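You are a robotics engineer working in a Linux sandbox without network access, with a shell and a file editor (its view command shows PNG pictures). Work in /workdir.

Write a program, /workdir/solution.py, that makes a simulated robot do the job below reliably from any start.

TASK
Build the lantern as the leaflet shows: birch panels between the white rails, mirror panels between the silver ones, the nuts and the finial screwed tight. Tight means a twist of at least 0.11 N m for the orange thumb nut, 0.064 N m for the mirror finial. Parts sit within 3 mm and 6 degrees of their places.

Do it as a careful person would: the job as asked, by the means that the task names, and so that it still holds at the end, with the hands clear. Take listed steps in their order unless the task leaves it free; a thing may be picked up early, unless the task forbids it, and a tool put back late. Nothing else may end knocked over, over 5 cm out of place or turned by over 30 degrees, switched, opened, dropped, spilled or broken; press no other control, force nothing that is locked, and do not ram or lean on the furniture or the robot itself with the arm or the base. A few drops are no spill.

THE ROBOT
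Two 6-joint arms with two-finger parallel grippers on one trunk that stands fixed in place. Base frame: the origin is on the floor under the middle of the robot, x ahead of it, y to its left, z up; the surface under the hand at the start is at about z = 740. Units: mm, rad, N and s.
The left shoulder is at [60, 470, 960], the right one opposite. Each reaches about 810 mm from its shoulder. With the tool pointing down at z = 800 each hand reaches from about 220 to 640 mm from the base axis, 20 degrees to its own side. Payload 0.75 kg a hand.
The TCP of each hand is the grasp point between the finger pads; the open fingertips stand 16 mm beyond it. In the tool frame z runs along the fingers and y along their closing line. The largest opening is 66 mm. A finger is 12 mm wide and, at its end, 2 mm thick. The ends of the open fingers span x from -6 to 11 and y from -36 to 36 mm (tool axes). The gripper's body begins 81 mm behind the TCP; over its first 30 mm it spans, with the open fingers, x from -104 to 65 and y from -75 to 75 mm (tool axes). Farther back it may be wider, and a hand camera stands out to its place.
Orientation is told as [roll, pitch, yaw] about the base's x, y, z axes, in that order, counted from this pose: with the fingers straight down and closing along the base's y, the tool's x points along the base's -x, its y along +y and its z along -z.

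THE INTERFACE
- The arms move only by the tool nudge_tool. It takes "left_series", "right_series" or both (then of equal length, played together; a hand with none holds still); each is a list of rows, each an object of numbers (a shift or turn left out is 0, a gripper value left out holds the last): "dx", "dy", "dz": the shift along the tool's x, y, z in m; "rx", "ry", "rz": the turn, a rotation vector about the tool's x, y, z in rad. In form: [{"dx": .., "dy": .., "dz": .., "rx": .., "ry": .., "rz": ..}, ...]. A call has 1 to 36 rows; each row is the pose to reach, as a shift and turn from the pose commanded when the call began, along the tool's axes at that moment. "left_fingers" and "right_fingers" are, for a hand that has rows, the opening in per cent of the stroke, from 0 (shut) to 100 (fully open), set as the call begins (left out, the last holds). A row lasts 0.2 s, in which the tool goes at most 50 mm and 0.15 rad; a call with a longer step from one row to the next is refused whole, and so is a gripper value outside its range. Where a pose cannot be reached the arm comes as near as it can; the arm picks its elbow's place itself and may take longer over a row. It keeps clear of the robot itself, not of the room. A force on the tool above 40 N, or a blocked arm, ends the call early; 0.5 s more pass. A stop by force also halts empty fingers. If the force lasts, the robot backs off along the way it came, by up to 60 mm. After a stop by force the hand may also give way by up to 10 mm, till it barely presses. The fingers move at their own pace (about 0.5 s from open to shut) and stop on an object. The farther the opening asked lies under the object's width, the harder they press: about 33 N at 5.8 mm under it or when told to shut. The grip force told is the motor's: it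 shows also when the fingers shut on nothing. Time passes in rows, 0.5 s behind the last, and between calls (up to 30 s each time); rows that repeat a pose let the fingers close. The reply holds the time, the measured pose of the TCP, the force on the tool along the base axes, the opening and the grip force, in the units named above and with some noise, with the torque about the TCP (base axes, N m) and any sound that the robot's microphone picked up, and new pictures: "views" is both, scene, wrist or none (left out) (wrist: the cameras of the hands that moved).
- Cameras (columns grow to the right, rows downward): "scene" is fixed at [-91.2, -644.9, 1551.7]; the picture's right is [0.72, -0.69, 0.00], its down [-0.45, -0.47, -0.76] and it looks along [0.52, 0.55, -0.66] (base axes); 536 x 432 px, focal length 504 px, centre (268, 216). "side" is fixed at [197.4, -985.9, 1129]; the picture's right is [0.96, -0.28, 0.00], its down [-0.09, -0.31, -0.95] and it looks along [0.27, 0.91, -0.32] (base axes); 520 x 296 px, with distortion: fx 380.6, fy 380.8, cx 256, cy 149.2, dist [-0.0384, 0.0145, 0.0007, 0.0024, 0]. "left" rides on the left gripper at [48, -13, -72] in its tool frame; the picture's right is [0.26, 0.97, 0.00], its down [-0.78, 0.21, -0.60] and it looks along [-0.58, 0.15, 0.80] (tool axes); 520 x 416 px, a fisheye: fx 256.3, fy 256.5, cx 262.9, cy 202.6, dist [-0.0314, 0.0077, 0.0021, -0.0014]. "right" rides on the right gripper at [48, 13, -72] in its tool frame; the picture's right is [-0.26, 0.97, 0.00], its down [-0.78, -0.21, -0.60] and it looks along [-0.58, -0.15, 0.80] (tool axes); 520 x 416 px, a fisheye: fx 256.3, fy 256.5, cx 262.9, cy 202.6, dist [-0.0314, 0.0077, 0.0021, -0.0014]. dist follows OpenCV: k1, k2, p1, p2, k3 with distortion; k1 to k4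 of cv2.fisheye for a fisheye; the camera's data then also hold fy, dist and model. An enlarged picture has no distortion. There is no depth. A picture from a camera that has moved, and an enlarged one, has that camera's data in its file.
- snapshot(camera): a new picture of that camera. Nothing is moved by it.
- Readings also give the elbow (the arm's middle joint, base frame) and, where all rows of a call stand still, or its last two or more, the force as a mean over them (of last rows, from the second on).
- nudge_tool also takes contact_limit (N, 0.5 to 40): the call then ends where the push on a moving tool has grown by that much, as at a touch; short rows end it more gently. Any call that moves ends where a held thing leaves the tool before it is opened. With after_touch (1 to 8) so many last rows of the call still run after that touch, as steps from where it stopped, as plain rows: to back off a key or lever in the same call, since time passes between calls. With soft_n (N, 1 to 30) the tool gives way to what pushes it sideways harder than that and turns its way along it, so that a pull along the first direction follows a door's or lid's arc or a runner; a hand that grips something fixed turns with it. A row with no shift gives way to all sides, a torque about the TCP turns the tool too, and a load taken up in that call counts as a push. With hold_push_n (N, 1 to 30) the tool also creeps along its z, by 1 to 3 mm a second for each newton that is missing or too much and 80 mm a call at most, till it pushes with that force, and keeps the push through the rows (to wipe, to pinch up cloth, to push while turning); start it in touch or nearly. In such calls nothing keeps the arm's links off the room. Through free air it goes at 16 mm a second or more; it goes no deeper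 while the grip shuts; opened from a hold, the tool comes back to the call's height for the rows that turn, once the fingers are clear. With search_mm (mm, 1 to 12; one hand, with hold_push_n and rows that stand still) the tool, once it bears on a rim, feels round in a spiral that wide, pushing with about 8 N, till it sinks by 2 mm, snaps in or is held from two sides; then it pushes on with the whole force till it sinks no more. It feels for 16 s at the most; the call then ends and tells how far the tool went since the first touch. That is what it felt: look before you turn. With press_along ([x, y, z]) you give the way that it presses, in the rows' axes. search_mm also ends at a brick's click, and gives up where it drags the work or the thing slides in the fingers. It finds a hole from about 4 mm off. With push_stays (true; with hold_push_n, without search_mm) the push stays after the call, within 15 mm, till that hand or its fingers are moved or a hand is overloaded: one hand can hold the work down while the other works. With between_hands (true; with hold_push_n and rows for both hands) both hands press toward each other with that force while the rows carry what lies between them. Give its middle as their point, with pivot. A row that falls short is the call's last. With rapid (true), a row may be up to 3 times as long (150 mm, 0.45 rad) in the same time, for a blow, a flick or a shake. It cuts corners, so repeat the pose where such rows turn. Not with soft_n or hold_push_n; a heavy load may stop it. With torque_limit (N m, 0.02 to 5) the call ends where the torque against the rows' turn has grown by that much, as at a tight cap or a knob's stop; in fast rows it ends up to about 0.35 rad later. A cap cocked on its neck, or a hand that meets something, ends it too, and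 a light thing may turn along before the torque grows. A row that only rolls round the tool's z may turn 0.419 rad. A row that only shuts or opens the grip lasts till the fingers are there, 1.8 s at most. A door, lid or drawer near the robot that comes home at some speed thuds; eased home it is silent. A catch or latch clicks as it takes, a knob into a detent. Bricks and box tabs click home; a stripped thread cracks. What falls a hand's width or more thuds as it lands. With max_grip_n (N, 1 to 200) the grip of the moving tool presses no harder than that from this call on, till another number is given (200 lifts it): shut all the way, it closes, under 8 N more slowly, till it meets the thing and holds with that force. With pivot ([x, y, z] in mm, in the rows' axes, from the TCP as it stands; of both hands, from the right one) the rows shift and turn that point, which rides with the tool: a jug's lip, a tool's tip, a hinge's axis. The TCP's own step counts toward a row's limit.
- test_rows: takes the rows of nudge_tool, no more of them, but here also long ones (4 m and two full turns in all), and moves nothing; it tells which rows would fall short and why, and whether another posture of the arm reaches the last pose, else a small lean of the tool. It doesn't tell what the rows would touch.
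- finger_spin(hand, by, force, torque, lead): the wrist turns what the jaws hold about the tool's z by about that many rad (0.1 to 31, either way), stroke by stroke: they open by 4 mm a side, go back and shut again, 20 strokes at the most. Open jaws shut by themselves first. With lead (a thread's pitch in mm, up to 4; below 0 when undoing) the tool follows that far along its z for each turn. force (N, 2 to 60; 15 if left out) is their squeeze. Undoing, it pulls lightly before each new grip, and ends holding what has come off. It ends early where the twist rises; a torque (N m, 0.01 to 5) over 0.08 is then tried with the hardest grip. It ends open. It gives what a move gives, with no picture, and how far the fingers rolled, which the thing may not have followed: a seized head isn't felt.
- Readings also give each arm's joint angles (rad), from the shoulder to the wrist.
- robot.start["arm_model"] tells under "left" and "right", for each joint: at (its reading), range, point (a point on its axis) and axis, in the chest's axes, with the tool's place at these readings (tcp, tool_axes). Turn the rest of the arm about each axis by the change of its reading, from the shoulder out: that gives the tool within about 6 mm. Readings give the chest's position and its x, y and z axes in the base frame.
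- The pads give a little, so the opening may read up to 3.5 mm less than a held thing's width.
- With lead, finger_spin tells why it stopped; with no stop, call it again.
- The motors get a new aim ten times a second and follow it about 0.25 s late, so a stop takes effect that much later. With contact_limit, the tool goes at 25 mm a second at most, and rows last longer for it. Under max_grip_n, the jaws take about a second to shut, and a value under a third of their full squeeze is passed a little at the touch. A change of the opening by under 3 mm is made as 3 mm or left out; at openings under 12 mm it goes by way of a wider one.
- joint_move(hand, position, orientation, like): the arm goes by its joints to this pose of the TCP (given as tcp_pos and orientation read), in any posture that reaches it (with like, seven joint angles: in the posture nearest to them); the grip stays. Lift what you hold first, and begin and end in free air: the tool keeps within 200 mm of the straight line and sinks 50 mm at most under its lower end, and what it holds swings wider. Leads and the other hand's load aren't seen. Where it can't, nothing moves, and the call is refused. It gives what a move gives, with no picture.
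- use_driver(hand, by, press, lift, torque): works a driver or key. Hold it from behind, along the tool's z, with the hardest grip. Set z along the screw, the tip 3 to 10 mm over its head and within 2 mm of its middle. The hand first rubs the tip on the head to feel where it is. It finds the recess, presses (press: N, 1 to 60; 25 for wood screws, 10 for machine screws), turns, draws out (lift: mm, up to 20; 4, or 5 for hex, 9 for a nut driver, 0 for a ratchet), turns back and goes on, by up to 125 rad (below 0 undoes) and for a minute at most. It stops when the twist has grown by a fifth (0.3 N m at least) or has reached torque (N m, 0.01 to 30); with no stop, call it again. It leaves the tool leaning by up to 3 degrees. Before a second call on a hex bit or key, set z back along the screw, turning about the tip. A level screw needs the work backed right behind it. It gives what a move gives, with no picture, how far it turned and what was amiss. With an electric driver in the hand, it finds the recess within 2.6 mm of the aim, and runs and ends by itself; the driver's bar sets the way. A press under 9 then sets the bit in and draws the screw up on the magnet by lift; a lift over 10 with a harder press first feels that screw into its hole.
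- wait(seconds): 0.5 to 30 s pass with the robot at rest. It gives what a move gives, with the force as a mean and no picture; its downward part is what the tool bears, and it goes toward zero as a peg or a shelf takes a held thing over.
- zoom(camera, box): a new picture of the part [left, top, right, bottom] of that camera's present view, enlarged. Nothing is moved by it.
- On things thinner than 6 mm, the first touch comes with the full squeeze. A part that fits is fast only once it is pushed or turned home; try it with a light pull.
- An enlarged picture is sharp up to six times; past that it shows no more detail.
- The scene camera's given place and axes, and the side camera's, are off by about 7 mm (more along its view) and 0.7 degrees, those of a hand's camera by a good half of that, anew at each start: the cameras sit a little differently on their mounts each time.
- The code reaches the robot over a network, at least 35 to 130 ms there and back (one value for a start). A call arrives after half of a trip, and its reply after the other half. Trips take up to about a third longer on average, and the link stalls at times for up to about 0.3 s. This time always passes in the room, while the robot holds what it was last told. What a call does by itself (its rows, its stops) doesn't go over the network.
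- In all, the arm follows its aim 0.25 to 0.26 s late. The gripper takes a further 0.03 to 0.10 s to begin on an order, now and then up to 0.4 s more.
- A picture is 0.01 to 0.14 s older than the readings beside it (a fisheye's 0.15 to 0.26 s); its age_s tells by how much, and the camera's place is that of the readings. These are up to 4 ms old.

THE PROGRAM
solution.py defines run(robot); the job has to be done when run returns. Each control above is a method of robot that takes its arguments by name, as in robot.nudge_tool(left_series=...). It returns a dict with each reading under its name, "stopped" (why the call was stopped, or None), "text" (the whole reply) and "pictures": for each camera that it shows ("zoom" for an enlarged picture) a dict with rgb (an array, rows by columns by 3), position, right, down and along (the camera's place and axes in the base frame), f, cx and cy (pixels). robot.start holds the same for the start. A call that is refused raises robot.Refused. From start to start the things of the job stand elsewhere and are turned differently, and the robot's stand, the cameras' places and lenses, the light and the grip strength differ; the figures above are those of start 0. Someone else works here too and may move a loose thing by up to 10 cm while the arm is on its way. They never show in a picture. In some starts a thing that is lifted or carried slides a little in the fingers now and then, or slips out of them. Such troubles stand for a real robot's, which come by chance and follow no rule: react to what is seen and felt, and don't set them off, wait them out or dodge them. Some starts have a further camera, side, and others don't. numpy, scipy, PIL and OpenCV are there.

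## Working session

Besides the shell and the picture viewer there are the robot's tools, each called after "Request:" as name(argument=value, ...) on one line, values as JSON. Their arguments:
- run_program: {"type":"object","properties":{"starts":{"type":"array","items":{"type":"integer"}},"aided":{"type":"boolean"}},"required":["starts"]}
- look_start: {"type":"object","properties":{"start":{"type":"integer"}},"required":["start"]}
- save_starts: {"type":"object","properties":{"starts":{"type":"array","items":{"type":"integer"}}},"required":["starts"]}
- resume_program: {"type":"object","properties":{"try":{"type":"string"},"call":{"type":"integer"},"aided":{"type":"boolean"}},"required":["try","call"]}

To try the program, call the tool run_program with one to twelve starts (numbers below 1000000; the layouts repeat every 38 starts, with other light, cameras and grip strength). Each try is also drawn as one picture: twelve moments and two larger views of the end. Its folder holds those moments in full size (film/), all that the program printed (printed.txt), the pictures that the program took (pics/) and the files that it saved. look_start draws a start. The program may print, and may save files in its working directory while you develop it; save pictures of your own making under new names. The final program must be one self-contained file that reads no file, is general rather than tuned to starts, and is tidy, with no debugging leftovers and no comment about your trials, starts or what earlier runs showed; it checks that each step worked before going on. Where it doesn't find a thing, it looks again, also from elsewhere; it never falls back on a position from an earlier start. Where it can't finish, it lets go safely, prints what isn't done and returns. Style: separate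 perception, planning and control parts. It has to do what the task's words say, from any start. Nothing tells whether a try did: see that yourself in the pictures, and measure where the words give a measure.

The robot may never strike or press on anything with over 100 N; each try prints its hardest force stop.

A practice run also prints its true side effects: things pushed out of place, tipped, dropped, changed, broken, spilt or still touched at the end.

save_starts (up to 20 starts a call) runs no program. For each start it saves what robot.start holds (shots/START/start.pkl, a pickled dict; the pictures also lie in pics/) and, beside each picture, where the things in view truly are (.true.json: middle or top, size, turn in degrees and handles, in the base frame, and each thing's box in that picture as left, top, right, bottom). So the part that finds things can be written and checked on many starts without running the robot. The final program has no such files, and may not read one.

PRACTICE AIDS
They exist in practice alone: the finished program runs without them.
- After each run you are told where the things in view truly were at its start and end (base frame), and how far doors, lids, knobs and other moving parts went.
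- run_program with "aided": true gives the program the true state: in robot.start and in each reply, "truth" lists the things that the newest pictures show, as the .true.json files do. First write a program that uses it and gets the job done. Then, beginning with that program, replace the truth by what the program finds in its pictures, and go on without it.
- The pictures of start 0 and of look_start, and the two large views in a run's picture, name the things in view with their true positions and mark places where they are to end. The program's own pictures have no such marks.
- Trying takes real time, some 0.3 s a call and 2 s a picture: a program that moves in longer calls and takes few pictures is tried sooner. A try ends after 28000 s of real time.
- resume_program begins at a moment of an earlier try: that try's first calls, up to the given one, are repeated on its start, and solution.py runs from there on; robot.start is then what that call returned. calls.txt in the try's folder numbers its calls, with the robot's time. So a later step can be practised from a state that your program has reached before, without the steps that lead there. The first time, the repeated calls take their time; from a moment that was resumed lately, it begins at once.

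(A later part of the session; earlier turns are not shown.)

View /workdir/runs/022_start117/film.png

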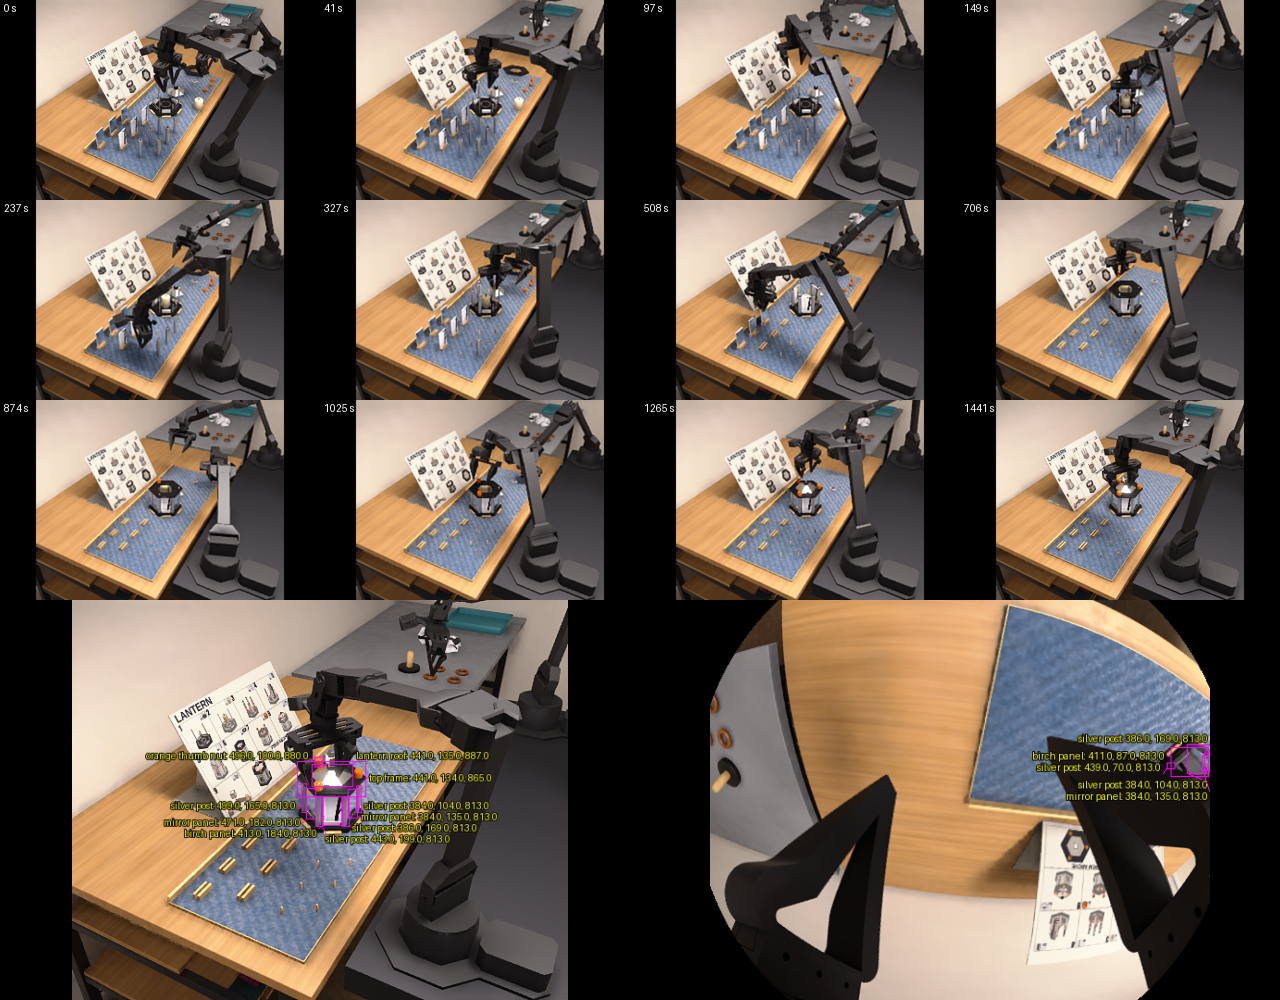

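```bash
cd /workdir && ls src dev && wc -l src/*.py && nproc
```

```text
dev:
base.py
e1.py
e10.py
e11.py
e12.py
e13.py
e14.py
e15.py
e16.py
e2.py
e3.py
e4.py
e5.py
e6.py
e7.py
e8.py
e9.py
harness.py
layouts.py
lib.py
mock.py
strip.py
sub.py
vis.py
xlib.py

src:
a_geometry.py
b_robot.py
c_edges.py
d_kit.py
e_vision.py
f_calibration.py
g_finding.py
h_world.py
i_grasps.py
k_control.py
l_arm.py
m_start.py
n_look.py
o_build.py
   183 src/a_geometry.py
   111 src/b_robot.py
    53 src/c_edges.py
   253 src/d_kit.py
   214 src/e_vision.py
   107 src/f_calibration.py
   403 src/g_finding.py
   251 src/h_world.py
   243 src/i_grasps.py
   174 src/k_control.py
   253 src/l_arm.py
   126 src/m_start.py
   122 src/n_look.py
   333 src/o_build.py
  2826 total
2
```

```bash
cd /workdir && cat src/o_build.py
```

```text
# ======================================================================
# The job: taking parts and putting them in their places
# ======================================================================

class Handler(Lookout):
    """Takes a part up and puts it down, checking each step."""

    HOVER, PROBE, CAUGHT = 9., 5.5, 1.5
    # The steps of the pull that tries a thread, and how far the hand may rise with the lantern or a loose part on it.
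    PULLS, GIVE, GIVE_LOOSE = (4.5, 2.5, 2.5), 5.5, 2.5
    # Where a part is tried on the mouth of its place: away from the arm's shoulder and across that.
    PECKS = ((0, 0), (0, 0), (-1.5, 0), (1.3, 0), (-0.7, 1.3), (-0.7, -1.3), (0.7, 1.3), (0.7, -1.3))

    def take(self, move):
        """Picks a part up. Returns the arm that holds it."""
        thing, take = move.thing, move.take
        arm, way = self.arms[take.side], pickup(thing.kind, thing.pose).way
        rise = min(way[-1][1], 50.)
        thing.pose = take.pose
        self.world.failed_stances.append(take)
        self.go(arm, arm.readings(shift(z=rise) @ take.tool), [take.tool], opening=STROKE, rest=1)
        self.check_on(arm, thing)
        tool = thing.pose @ inverse(take.pose) @ take.tool
        if gap(tool, take.tool)[0] > 8 or gap(tool, take.tool)[1] > 25 * DEG:
            self.world.failed_stances.pop()
            raise Trouble("the %s has moved" % thing.kind.name)
        arm.drive.work_fingers(take.opening)
        arm.glide(shift(z=rise - 8) @ tool, shift(z=self.HOVER) @ tool, speed=45.)
        arm.aim(PAD, apply(tool, PAD), self.HOVER, min(1., (take.opening - take.grasp.width) / 14))
        arm.dip(PAD, apply(tool, PAD)[2])
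        if thing.kind in PANELS and toppled(thing.pose):
            arm.dip(PAD, apply(tool, PAD)[2] - self.PROBE)
            arm.drive.relax()
        arm.grip()
        note("gripped", arm.drive.opening, tw(inverse(tool) @ arm.tool), self.link.reply[arm.side + "_finger_force"])
        if not arm.feels(take.grasp.width) or arm.drive.opening > take.grasp.width + 3:
            arm.let_go(take.opening)
            raise Lost(thing, "the fingers missed the %s" % thing.kind.name)
        self.world.lift(thing)
        self.world.failed_stances.clear()
        arm.load = Load(thing, inverse(take.grasp.tool), take.grasp)
        if in_lantern(thing.pose):
            arm.drive.relax()
            arm.glide(shift(z=way[0][1]) @ arm.goal, speed=30.)
        arm.glide(*(along(thing.pose, *step) @ tool for step in way), speed=45.)
        return arm

    def put(self, arm, places):
        """Puts what a hand holds at the first of some places that it can reach."""
        thing = arm.load.thing
        if thing.kind is FRAME and arm.tipping > 3 * DEG:
            self.level(arm)
        place, put = self.bring(arm, places)
        screw = self.engage(arm, place, put) if place.mouth else None
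        if screw:
            self.tighten(arm, screw)
        else:
            self.lower(arm, place, put.pose)
        arm.drive.relax()
        thing.pose = screw.pose(screw.angle, 0) if screw else place.pose
        thing.placed = screw is not None
        self.world.things.append(thing)
        arm.let_go(put.opening)
        arm.back_out(45.)
        arm.drive.work_fingers(STROKE)
        self.confirm(thing)

    def level(self, arm):
        """Presses a frame that has tipped in the fingers on the rods' tips, beside its holes, till it lies flat."""
        note("LEVEL", arm.tipping / DEG)
        arm.load = arm.load._replace(in_hand=inverse(arm.load.grasp.tool))
        place, put = plan_put(self.world, arm.side, arm.load, PERCHES)
        tools = [arm.holding(pose) for pose in way_in(place, put)]
        self.go(arm, arm.readings(tools[0]), tools)
        arm.glide(shift(z=-8) @ tools[-1], speed=25.)
        arm.back_out()

    def bring(self, arm, places):
        """Carries a held part to just short of a place, and measures it there. Returns the place and the stance."""
        for _ in range(3):
            place, put = plan_put(self.world, arm.side, arm.load, places)
            tools = [arm.holding(pose) for pose in way_in(place, put) + swept(put)]
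            self.go(arm, arm.readings(tools[0]), tools)
            self.watch(arm, place, put.pose, tools)
            arm.glide(arm.holding(last_look(place, put)), speed=70., rest=1)
            self.check_load(arm, inverse(arm.load.grasp.tool))
            if gap(arm.holding(put.pose), put.tool)[0] < 6:
                return place, put
            arm.back_out()
        raise Trouble("the %s doesn't keep still in the hand" % place.kind.name)

    def watch(self, arm, place, pose, tools):
        """Sets the other arm's camera where it sees a part meet its place, clear of some poses of the tool."""
        watcher, kind = arm.other, place.kind
        room = self.world.room(watcher.side, [Hand(arm.side, arm.readings(tool), STROKE, arm.load) for tool in tools])
        meeting = at_height(pose, (place.mouth or pose[2, 3]) + self.HOVER)
        points = apply(meeting, kind.skin[kind.skin[:, 2] < 12])
        tool = arm.holding(meeting)
        blockers = Solids.join([self.world.solids(), hand_solids(arm.side, arm.load.grasp.width).at(tool)])
        sight = points.mean(0) - (tool @ self.calibration.mount[arm.side])[:3, 3]
        sight /= np.linalg.norm(sight)
        options = watch_postures(room, points, blockers, sight)
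        camera = watcher.tool @ self.calibration.mount[watcher.side]
        ray = apply(inverse(camera), points.mean(0))
        sees = ray[1] < 0.25 * ray[2] and np.hypot(*ray[:2]) < 0.6 * ray[2]
        merit = watch_merit(camera, points, blockers, sight) if sees else -np.inf
        if room.clearance(watcher.tool, STROKE) < 15:
            merit = None
        note("watch", [round(option[0], 1) for option in options], merit)
        for other_merit, q in options:
            if merit is not None and merit > other_merit - 0.3:
                return
            if watcher.can_travel(q):
                return watcher.travel(q, opening=STROKE)
            note("watch blocked", other_merit)
        if merit is None:
            self.park(watcher)

    def engage(self, arm, place, put):
        """Brings a held part down till its place has caught it. On a thread it returns the screw."""
        hover, at_first = at_height(put.pose, place.mouth + self.HOVER + 1), arm.load.in_hand
        arm.glide(arm.holding(last_look(place, put)), arm.holding(hover), speed=45.)
        for offset in self.PECKS:
            depth = self.peck(arm, place, put.pose, offset)
            if not put.sweep and depth > self.CAUGHT:
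                return None
            if put.sweep and -1.5 < depth < 3.5:
                screw = Screw(arm, put)
                screw.start()
                if self.thread_holds(arm, place):
                    return screw
            arm.glide(shift(z=hover[2, 3] - arm.held[2, 3]) @ arm.tool, arm.holding(hover), speed=45., rest=1)
            self.check_load(arm, at_first)
            if gap(arm.held, hover)[1] > 1 * DEG or gap(arm.held, hover)[0] > 3:
                arm.glide(arm.holding(hover), speed=40.)
        arm.glide(*(arm.holding(pose) for pose in way_in(place, put)[-2::-1]), speed=45.)
        raise Trouble("the %s doesn't go into its place" % place.kind.name)

    def peck(self, arm, place, pose, offset):
        """Sets a held part on the mouth of its place with a light push. Returns how deep it has sunk in."""
        tip = arm.load.in_hand[:3, 3]
        aside = apply(turn_z(heading(pose[:3, 3] - self.calibration.shoulder(arm.side))), (*offset, 0))
        arm.aim(tip, np.r_[(pose[:3, 3] + aside)[:2], place.mouth + 1], self.HOVER, 0.5)
        arm.dip(tip, place.mouth - self.PROBE)
        bevel = 1.5 if place.kind in PANELS else 0.3
        if not place.kind.thread and -bevel < place.mouth - arm.held[2, 3] <= self.CAUGHT:
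            arm.dip(tip, arm.held[2, 3] - 4)
        note("PECK", place.kind.name, offset, arm.held[:3, 3] - [*pose[:2, 3], place.mouth], tw(inverse(pose) @ arm.held)[3:])
        return place.mouth - arm.held[2, 3] if np.linalg.norm((arm.held - pose)[:2, 3]) < 6 else -np.inf

    def thread_holds(self, arm, place):
        """Tries a thread with a growing pull: the hand is held back, or the loose part under it comes along."""
        before, give = arm.held[2, 3], self.GIVE_LOOSE if place.on else self.GIVE
        for pull in self.PULLS:
            arm.dip(arm.load.in_hand[:3, 3], arm.held[2, 3] + pull)
            rise = arm.held[2, 3] - before
            note("PULL", rise)
            if rise > give:
                break
        if rise > give and place.on:
            carrier, = self.world.placed(place.on)
            seen = self.check_place(carrier)
            rise -= 0. if seen is None else seen[2, 3] - carrier.pose[2, 3]
        return rise <= give

    def tighten(self, arm, screw):
        """Drives a caught screw home. Where the fingers come off, it makes sure of the part and goes on."""
        thing, arm.load = arm.load.thing, None
        for _ in range(3):
            try:
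                return screw.drive_home()
            except Trouble:
                note("TROUBLE", sys.exc_info()[1])
                arm.let_go(screw.put.opening)
                arm.back_out()
            screw.hold, screw.left = screw.grasp.tool, max(screw.left, 0)
            self.go(arm, arm.readings(screw.tool(30.)), rest=1)
            thing.pose = screw.pose(screw.angle, screw.left)
            if self.check_place(thing) is None:
                raise Lost(thing, "the %s has come off its thread" % thing.kind.name)
            arm.glide(screw.tool(screw.RAISE), speed=30.)
        print("A %s sits in its place, but could not be felt to be tight." % thing.kind.name)

    def lower(self, arm, place, pose):
        """Lowers a held part, stage by stage, to a pose. If that is on its seat, it is pressed on lightly."""
        end = min(arm.held[2, 3], pose[2, 3] - (3 if pose[2, 3] < place.pose[2, 3] + 1 else 0))
        for _ in range(2):
            height = np.inf
            while height > end and arm.held[2, 3] < height + 8:
                height = max(end, arm.held[2, 3] - 28 if arm.held[2, 3] > end + 34 else end)
                arm.glide(arm.holding(at_height(pose, height)), speed=35.)
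                note("lower", height, arm.held[:3, 3] - pose[:3, 3], tw(inverse(pose) @ arm.held)[3:], self.link.reply[arm.side + "_force"])
            off = (arm.held - pose)[:3, 3]
            if off[2] < (2.2 if place.mouth else 4.) and np.hypot(*off[:2]) < 4:
                return
            arm.drive.relax()
            self.check_load(arm, arm.load.in_hand)
            if place.kind is FRAME and arm.tipping > 5 * DEG:
                break
        raise Trouble("the %s doesn't go down to its seat" % place.kind.name)

    def confirm(self, thing):
        """Looks at a part that has been let go.

        If it is neither to be seen there nor anywhere round about, it is where the hand felt it to be.
        """
        seen = self.check_place(thing, 0.6 if thing.placed else 0.45)
        others = len(self.world.loose(thing.kind)) - 1
        if thing.placed:
            if seen is not None and seen[2, 3] > thing.pose[2, 3] + 3:
                print("The %s is tight, but seems to stand too high." % thing.kind.name)
        elif seen is not None:
            thing.pose = seen if in_lantern(seen) else thing.pose
        else:
            self.world.things.remove(thing)
            self.search(thing.pose[:3, 3], [self.SURE])
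            if len(self.world.loose(thing.kind)) <= others:
                self.world.things.append(thing)


class Builder(Handler):
    """Works through the leaflet."""

    TRIES = 9

    def __init__(self, robot):
        super().__init__(robot)
        self.todo = None

    def persist(self, step, tries, seat=None):
        """Repeats a step till it says that it is through, putting right what goes wrong in between."""
        trouble = None
        for _ in range(tries):
            try:
                if trouble:
                    self.recover(trouble, seat)
                trouble = None
                checkpoint(self, seat and seat.kind.name)
                if step():
                    return
            except Trouble as error:
                trouble = error
                note("TROUBLE", trouble)
        raise Hopeless(trouble or "too many tries")

    def recover(self, trouble, seat):
        """Takes the hands up and out of each other's way, and looks for a lost part: in its seat, then round about."""
        if isinstance(trouble, Lost) and trouble.thing in self.world.things:
            self.world.things.remove(trouble.thing)
        for arm in sorted(self.arms.values(), key=lambda arm: -arm.tool[2, 3]):
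            arm.back_out()
        if isinstance(trouble, Blocked):
            for arm in sorted(self.arms.values(), key=lambda arm: not arm.can_travel(self.parking(arm))):
                self.park(arm)
        if isinstance(trouble, Lost):
            near_seat = in_lantern(trouble.thing.pose) and not seat.kind.thread
            seen = self.check_place(Thing(seat.kind, seat.pose), 0.6) if near_seat else None
            if seen is None:
                self.search(trouble.thing.pose[:3, 3])
            else:
                self.world.things.append(Thing(seat.kind, seen))

    def prepare(self):
        self.wake()
        views = []
        for side in ("right", "left"):
            views += self.calibrate(self.arms[side], first=not views)
            self.park(self.arms[side])
        far = self.world.from_robot((1, 0.2, 0))
        self.todo = [seat for step in leaflet(white_sides(views))
                     for seat in sorted(step, key=lambda seat: -seat.pose[:3, 3] @ far)]
        self.world.slots = [seat for seat in self.todo if seat.kind in PANELS]
        self.survey(views[::4], fallen=False)
        return True

    def build(self):
        while self.todo:
            seat = self.located(self.todo[0])
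            self.persist(lambda: self.advance(seat), self.TRIES, seat)
            self.todo.pop(0)

    def located(self, seat):
        """A seat where the part that carries it has come to sit."""
        if seat.on is None:
            return seat
        carrier, = self.world.placed(seat.on)
        aside = apply(carrier.pose, (0, 0, seat.pose[2, 3] - carrier.pose[2, 3]))[:2]
        return seat._replace(pose=shift(*aside) @ seat.pose)

    def filled(self, seat):
        for thing in self.world.loose(seat.kind):
            thing.placed = not seat.kind.thread and sits_in(seat, thing.pose)
        return any(gap(thing.pose, seat.pose)[0] < 8 for thing in self.world.placed(seat.kind))

    def advance(self, seat):
        """Makes one move toward filling a seat. True if it is filled."""
        arm = next((arm for arm in self.arms.values() if arm.load), None)
        if arm:
            self.put(arm, [seat] + refuges(self.world, seat.kind))
        elif not self.filled(seat):
            if not self.world.loose(seat.kind):
                self.survey()
            if not self.world.loose(seat.kind):
                raise Hopeless("no %s is to be found" % seat.kind.name)
            move = plan_next(self.world, seat)
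            note("PLAN", seat.kind.name, move.take.side, move.cost, np.arccos(-move.put.tool[2, 2]) / DEG, move.place is seat, move.place.pose[:3, 3], move.put.sweep / DEG, move.put.lead / DEG, apply(move.put.grasp.tool, PAD)[2])
            self.put(self.take(move), [move.place])
        return self.filled(seat)

    def withdraw(self):
        """Sets down what a hand still holds, and takes both hands clear."""
        for arm in sorted(self.arms.values(), key=lambda arm: (not arm.load, -arm.tool[2, 3])):
            try:
                if arm.load:
                    self.put(arm, refuges(self.world, arm.load.thing.kind))
                self.go(arm, self.parking(arm))
            except Trouble as trouble:
                print("The %s hand stays where it is: %s." % (arm.side, trouble))


def run(robot):
    builder = Builder(robot)
    try:
        builder.persist(builder.prepare, 2)
        builder.build()
        print("The lantern is built.")
    except (Hopeless, Trouble) as reason:
        undone = Counter(KIT) - Counter(thing.kind for thing in builder.world.placed())
        print("Not finished: %s. Not in place: %s." % (reason, ", ".join("%d x %s" % (count, kind.name)
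                                                                         for kind, count in undone.items())))
    builder.withdraw()
```

```bash
cd /workdir && ls runs | tail -20 && for d in runs/021_* runs/022_*; do echo == $d; grep -E "PULL|PECK (nut|finial)|TROUBLE|END" $d/log.txt | cut -c1-130 | awk '{printf "%s | ", $0} END {print ""}' | sed 's/  */ /g' | cut -c1-1600; done
```

```text
020_start119
020_start122
020_start128
020_start129
020_start132
020_start383
020_start769
021_start1147
021_start1150
021_start117
021_start129
021_start132
021_start152
021_start156
021_start168
021_start169
021_start171
021_start392
021_start52
022_start117
== runs/021_start1147
 75 136.6 TROUBLE the candle slipped out of the fingers | 242 396.1 TROUBLE the post slipped out of the fingers | 325 508.1 TROUBLE the post slipped out of the fingers | 506 750.6 TROUBLE the mirror panel slipped out of the fingers | 625 946.5 TROUBLE the frame slipped out of the fingers | 682 1076.2 TROUBLE the frame slipped out of the fingers | 751 1188.9 PECK nut (0, 0) [-0.32 0.16 -0.72] [ 0.09 1.08 -0.16] | 753 1192.6 PULL 0.28 | 754 1193.5 PULL 0.41 | 755 1194.3 PULL 0.98 | 822 1404.6 TROUBLE the nut doesn't get tight | 867 1508.9 TROUBLE the nut doesn't get tight | 919 1611.5 TROUBLE the nut slipped out of the fingers | 944 1650.6 TROUBLE the nut slipped out of the fingers | 956 1662.5 TROUBLE no way to bring the nut to its place | 960 1676.1 TROUBLE no way to bring the nut to its place | 964 1680.7 TROUBLE no way to bring the nut to its place | 968 1685.0 TROUBLE no way to bring the nut to its place | 996 1719.1 PECK nut (0, 0) [ 0.25 -0.18 -0.65] [-0.14 2.2 -0.56] | 998 1722.8 PULL 0.65 | 999 1723.7 PULL 1.72 | 1000 1724.5 PULL 2.16 | 1058 1861.6 TROUBLE the roof slipped out of the fingers | 1100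 1924.1 END cpu 300.06 wall 8834.68 rss 515 | 
== runs/021_start1150
 75 128.3 TROUBLE the candle slipped out of the fingers | 239 356.2 TROUBLE the post slipped out of the fingers | 357 515.3 TROUBLE the birch panel slipped out of the fingers | 449 678.4 TROUBLE the fingers missed the birch panel | 551 839.9 TROUBLE the fingers missed the mirror panel | 575 888.4 TROUBLE the mirror panel slipped out of the fingers | 590 916.4 TROUBLE the mirror panel isn't where it was | 610 953.8 TROUBLE the fingers missed the mirror panel | 797 1279.4 TROUBLE the frame slipped out of the fingers | 879 1468.5 TROUBLE the frame slipped out of the fingers | 928 1556.7 TROUBLE no way to bring the frame to its place | 932 1590.0 TROUBLE no way to bring the frame to its place | 936 1593.4 TROUBLE no way to bring the frame to its place | 940 1596.8 TROUBLE no way to bring the frame to its place | 940 1596.8 TROUBLE no way to bring the nut to its place | 944 1600.7 TROUBLE no way to bring the nut to its place | 948 1604.4 TROUBLE no way to bring the nut to its place | 952 1608.1 TROUBLE no way to bring the nut to its place | 956 1611.9 TROUBLE no way to bring the nut to its place | 960 1615.6 TROUBLE no way to bring the nut to its place | 972 1640.9 TROUBLE the nut slipped out of the fingers | 1001 1695.5 PECK nut (0, 0) [ 0.48 0.24 -0.19] [0.29 0.48 0.18] | 1003 1698.6 PULL 0.16 | 1004 1699.4 PULL 0.22 | 1005 1700.2 PULL 0.65 | 1104 1929.4 TROUBLE no way to bring the nut to its place | 1108 1934.2 TROUBLE no way to bring the nut to its place | 1112 1938.3 TROUBLE no way to bring the nut to its place | 1116 1942.6 TROUBLE no way to bring the nut to its place | 11
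== runs/021_start117
 505 659.9 TROUBLE the frame doesn't go down to its seat | 509 664.5 TROUBLE no place for the frame as it is held | 513 667.6 TROUBLE no place for the frame as it is held | 517 670.9 TROUBLE no place for the frame as it is held | 521 674.0 TROUBLE no place for the frame as it is held | 525 677.1 TROUBLE no place for the frame as it is held | 529 680.2 TROUBLE no place for the frame as it is held | 533 683.3 TROUBLE no place for the frame as it is held | 537 686.4 TROUBLE no place for the frame as it is held | 538 689.0 END cpu 43.99 wall 1901.28 rss 264 | 
== runs/021_start129
 583 800.8 PECK nut (0, 0) [ 0.3 0.11 -0.76] [-0.03 0.51 0.45] | 585 804.8 PULL -0.13 | 586 805.5 PULL -0.13 | 587 806.4 PULL -0.33 | 699 1061.4 PECK nut (0, 0) [ 0.46 -0.11 -1.19] [0.34 1.06 0.6 ] | 701 1065.2 PULL 0.48 | 702 1066.0 PULL 0.77 | 703 1066.8 PULL 0.94 | 791 1249.2 PECK nut (0, 0) [ 0.39 -0.4 -0.53] [ 0.16 1.16 -0.19] | 793 1252.9 PULL -0.24 | 794 1253.7 PULL -0.15 | 795 1254.5 PULL -0.06 | 907 1480.8 PECK finial (0, 0) [-0.45 0.71 -1.6 ] [0.29 0.59 0.22] | 909 1484.5 PULL 3.94 | 969 1680.3 END cpu 74.38 wall 9514.22 rss 276 | 
== runs/021_start132
 592 914.1 TROUBLE the nut has moved | 621 955.1 PECK nut (0, 0) [ 0.24 0.48 -0.5 ] [ 0.07 0.83 -0.07] | 623 959.2 PULL -0.03 | 624 960.1 PULL -0.03 | 625 961.0 PULL 0.21 | 727 1203.0 PECK nut (0, 0) [ 0.6 -1.02 -0.7 ] [-0.13 1.02 -0.45] | 729 1206.6 PULL -0.02 | 730 1207.4 PULL 0.87 | 731 1208.3 PULL 1.55 | 838 1461.6 PECK nut (0, 0) [-0.12 -3.23 -1.42] [-0.59 -0.58 -1.29] | 840 1465.3 PULL 0.18 | 841 1466.2 PULL 0.21 | 842 1467.1 PULL 0.26 | 937 1667.8 PECK finial (0, 0) [0.85 0.85 0.69] [-0.95 -0.25 -0.45] | 939 1671.9 PULL 4.20 | 999 1886.2 END cpu 117.76 wall 10596.18 rss 270 | 
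== runs/021_start152
 586 790.1 PECK nut (0, 0) [-0.03 1.04 0.46] [-0.11 1.32 -0.42] | 588 793.7 PULL 0.33 | 589 794.4 PULL 0.54 | 590 795.2 PULL 0.91 | 660 997.2 TROUBLE the nut doesn't get tight | 724 1107.9 PECK nut (0, 0) [-0.59 -1.39 0.59] [-0.54 -0.21 0.87] | 726 1111.7 PULL 0.30 | 727 1112.7 PULL 1.02 | 728 1113.4 PULL 2.15 | 811 1306.6 PECK nut (0, 0) [-0.38 0.18 -0.26] [0.09 0.87 0.06] | 813 1310.1 PULL 0.27 | 814 1310.8 PULL 0.83 | 815 1311.6 PULL 1.29 | 895 1466.2 TROUBLE the finial isn't where it was | 926 1535.0 PECK finial (0, 0) [-0.37 -0.06 -0.97] [-0.34 0.44 0.2 ] | 928 1538.6 PULL 1.47 | 929 1539.3 PULL 4.37 | 989 1736.2 END cpu 99.94 wall 9640.63 rss 304 | 
== runs/021_start156
 566 782.0 PECK nut (0, 0) [ 0.33 0.45 -0.35] [ 0.07 1.06 -0.07] | 568 785.7 PULL 0.33 | 569 786.5 PULL 0.29 | 570 787.4 PULL 1.69 | 658 994.3 PECK nut (0, 0) [0.19 1.35 0.2 ] [0.08 1.26 0.78] | 660 997.9 PULL 0.17 | 661 998.8 PULL 0.37 | 662 999.6 PULL 0.57 | 731 1160.0 PECK nut (0, 0) [ 0.32 0.14 -0.39] [ 0.42 2.6 -0.28] | 733 1163.6 PULL 0.30 | 734 1164.5 PULL 0.97 | 735 1165.3 PULL 1.14 | 858 1408.7 PECK finial (0, 0) [-0.13 0.98 -0.68] [ 0.03 0.99 -0.15] | 860 1412.3 PULL 1.51 | 861 1413.3 PULL 5.15 | 922 1565.1 END cpu 64.18 wall 7562.67 rss 264 | 
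== runs/021_start168
 554 763.5 TROUBLE the nut has moved | 578 797.3 PECK nut (0, 0) [ 0.09 0.48 -0.74] [0.37 1.04 0.3 ] | 580 801.1 PULL -0.08 | 581 801.9 PULL -0.03 | 582 802.6 PULL 0.16 | 655 985.0 PECK nut (0, 0) [-0.23 -0.48 0.72] [-0.03 1.03 0.96] | 657 988.9 PULL 0.02 | 658 989.6 PULL 0.86 | 659 990.6 PULL 2.02 | 744 1196.9 PECK nut (0, 0) [-0.26 -0.24 -0.57] [-0.13 1.48 -0.16] | 746 1200.5 PULL 0.23 | 747 1201.3 PULL 0.34 | 748 1202.0 PULL 1.11 | 856 1392.3 PECK finial (0, 0) [ 0.52 0.87 -0.29] [0.21 1.34 0.54] | 858 1395.9 PULL 3.44 | 918 1598.1 END cpu 71.95 wall 8770.15 rss 265 | 
== runs/021_start169
 625 828.2 PECK nut (0, 0) [-0.57 0.44 -1.3 ] [0.17 0.87 0.45] | 627 831.9 PULL 1.92 | 628 832.7 PULL 3.06 | 641 845.6 PECK nut (0, 0) [ 0.12 0.77 -0.53] [-0.24 1.31 0.77] | 643 849.5 PULL 0.15 | 644 850.5 PULL 0.86 | 645 851.4 PULL 8.41 | 651 858.6 PECK nut (-1.5, 0) [-1.41 -0.37 -3.96] [-0.16 0.97 0.26] | 661 867.3 PECK nut (1.3, 0) [ 1.42 0.68 -1.48] [ 0.59 1.69 -0.08] | 663 871.0 PULL 6.34 | 670 879.2 PECK nut (-0.7, 1.3) [-0.38 0.37 -1.41] [0.18 1.53 0.23] | 672 882.9 PULL 0.13 | 673 883.6 PULL 0.11 | 674 884.4 PULL 0.14 | 742 1067.5 PECK nut (0, 0) [-0.36 -0.26 -1.14] [0.38 0.63 0.1 ] | 744 1071.7 PULL 1.48 | 745 1072.4 PULL 2.49 | 746 1073.2 PULL 2.80 | 756 1084.4 PECK nut (0, 0) [-0.17 -0.19 -1.51] [0.64 1.41 0.71] | 758 1088.1 PULL 0.16 | 759 1088.9 PULL 0.22 | 760 1089.7 PULL 0.53 | 845 1322.6 PECK nut (0, 0) [-0.85 -0.21 -0.9 ] [-0.27 1.94 0.25] | 847 1326.2 PULL 0.48 | 848 1326.9 PULL 0.95 | 849 1327.7 PULL 3.33 | 862 1340.7 PECK nut (0, 0) [ 1.98 -1.41 7.76] [ 0.67 2.08 -0.5 ] | 875 1352.2 PECK nut (-1.5, 0) [ 0.37 -0.02 9.44] [-0.12 1.83 -0.13] | 883 1359.3 PECK nut (1.3, 0) [ 3.84 -0.55 9.02] [ 0.08 0.74 -0.35] | 891 1366.6 PECK nut (-0.7, 1.3) [1.63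 0.07 8.69] [-0.24 0.55 0.08] | 896 1371.3 PECK nut (-0.7, -1.3) [ 0.8 -1.85 9.58] [ 0.06 0.68 -0.28] | 908 1381.9 PECK nut (0.7, 1.3) [4.09 0.46 9.43] [-0. 1.04 -0.2 ] | 919 1392.0 PECK nut (0.7, -1.3) [ 4.19 -1.68 9.06] [0.21 1.1 0.39] | 924 1396.9 TROUBLE the nut doesn't go into its place | 935 1407.8 PECK nut (0, 0) [ 1.59 -0.78 8.76] [-0.9 0.23 0.23] | 942 1414.2 PECK nut (0, 0) [ 1.22 -0.53 8.88] [-1.07 0.41
== runs/021_start171
 616 806.4 TROUBLE the mirror panel doesn't go into its place | 686 906.9 PECK nut (0, 0) [-0.36 0.29 -0.09] [0.59 0.74 0.03] | 688 910.8 PULL -0.27 | 689 911.6 PULL -0.25 | 690 912.4 PULL 0.08 | 795 1148.1 PECK nut (0, 0) [-0.27 -0.78 0.29] [-0.14 1.04 -0.15] | 797 1151.8 PULL -0.03 | 798 1152.6 PULL 0.34 | 799 1153.4 PULL 1.31 | 871 1315.4 PECK nut (0, 0) [-0.29 1.11 -0.81] [-0.25 0.7 0.06] | 873 1319.3 PULL -0.02 | 874 1320.1 PULL -0.04 | 875 1320.9 PULL 0.08 | 1004 1589.5 PECK finial (0, 0) [ 0.45 -0.36 -1.45] [0.41 1.15 0.27] | 1006 1593.2 PULL 0.43 | 1007 1594.0 PULL 3.83 | 1067 1788.5 END cpu 91.14 wall 9992.51 rss 271 | 
== runs/021_start392
 353 493.2 TROUBLE no free way for the right arm | 358 529.6 TROUBLE no free way for the right arm | 363 547.4 TROUBLE no free way for the right arm | 368 566.6 TROUBLE no free way for the right arm | 373 582.4 TROUBLE no free way for the right arm | 378 597.8 TROUBLE no free way for the right arm | 381 626.7 END cpu 149.89 wall 1620.65 rss 272 | 
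== runs/021_start52
 65 112.7 TROUBLE the candle isn't where it was | 680 1028.8 PECK nut (0, 0) [ 0.01 -0.01 -0.7 ] [ 0.15 0.94 -0.15] | 682 1032.5 PULL 0.64 | 683 1033.3 PULL 0.95 | 684 1034.1 PULL 1.37 | 757 1229.5 PECK nut (0, 0) [ 0.19 0.67 -1.06] [0.13 0.82 0.09] | 759 1233.1 PULL 0.33 | 760 1234.0 PULL 0.50 | 761 1234.8 PULL 0.79 | 831 1433.2 PECK nut (0, 0) [-0.51 0.11 -0.48] [-0.03 1.36 0.28] | 833 1437.0 PULL 0.07 | 834 1437.8 PULL 0.15 | 835 1438.6 PULL 0.36 | 929 1620.5 PECK finial (0, 0) [1.29 0.25 1.24] [0.4 2.05 0.04] | 931 1624.2 PULL 3.37 | 991 1833.9 END cpu 190.63 wall 9800.03 rss 270 | 
== runs/022_start117
 552 717.5 PECK nut (0, 0) [ 0.9 -0.39 -0.09] [-0.16 1.29 -0.34] | 554 721.1 PULL 0.36 | 555 721.9 PULL 0.52 | 556 722.6 PULL 1.15 | 638 884.9 PECK nut (0, 0) [ 0.79 0.67 -0.39] [0.52 1.02 0.45] | 640 888.8 PULL 0.36 | 641 889.6 PULL 0.70 | 642 890.3 PULL 1.35 | 705 1049.8 PECK nut (0, 0) [0.12 0.82 0.06] [ 0.34 0.68 -0.25] | 707 1053.4 PULL 4.00 | 708 1054.1 PULL 4.15 | 709 1054.9 PULL 5.30 | 793 1253.0 TROUBLE the finial isn't where it was | 825 1313.4 PECK finial (0, 0) [ 0.2 -0.56 -1.06] [-0.13 1.6 0.33] | 827 1317.0 PULL 2.02 | 828 1317.7 PULL 4.72 | 873 1440.5 END cpu 42.68 wall 6917.80 rss 279 | 
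```

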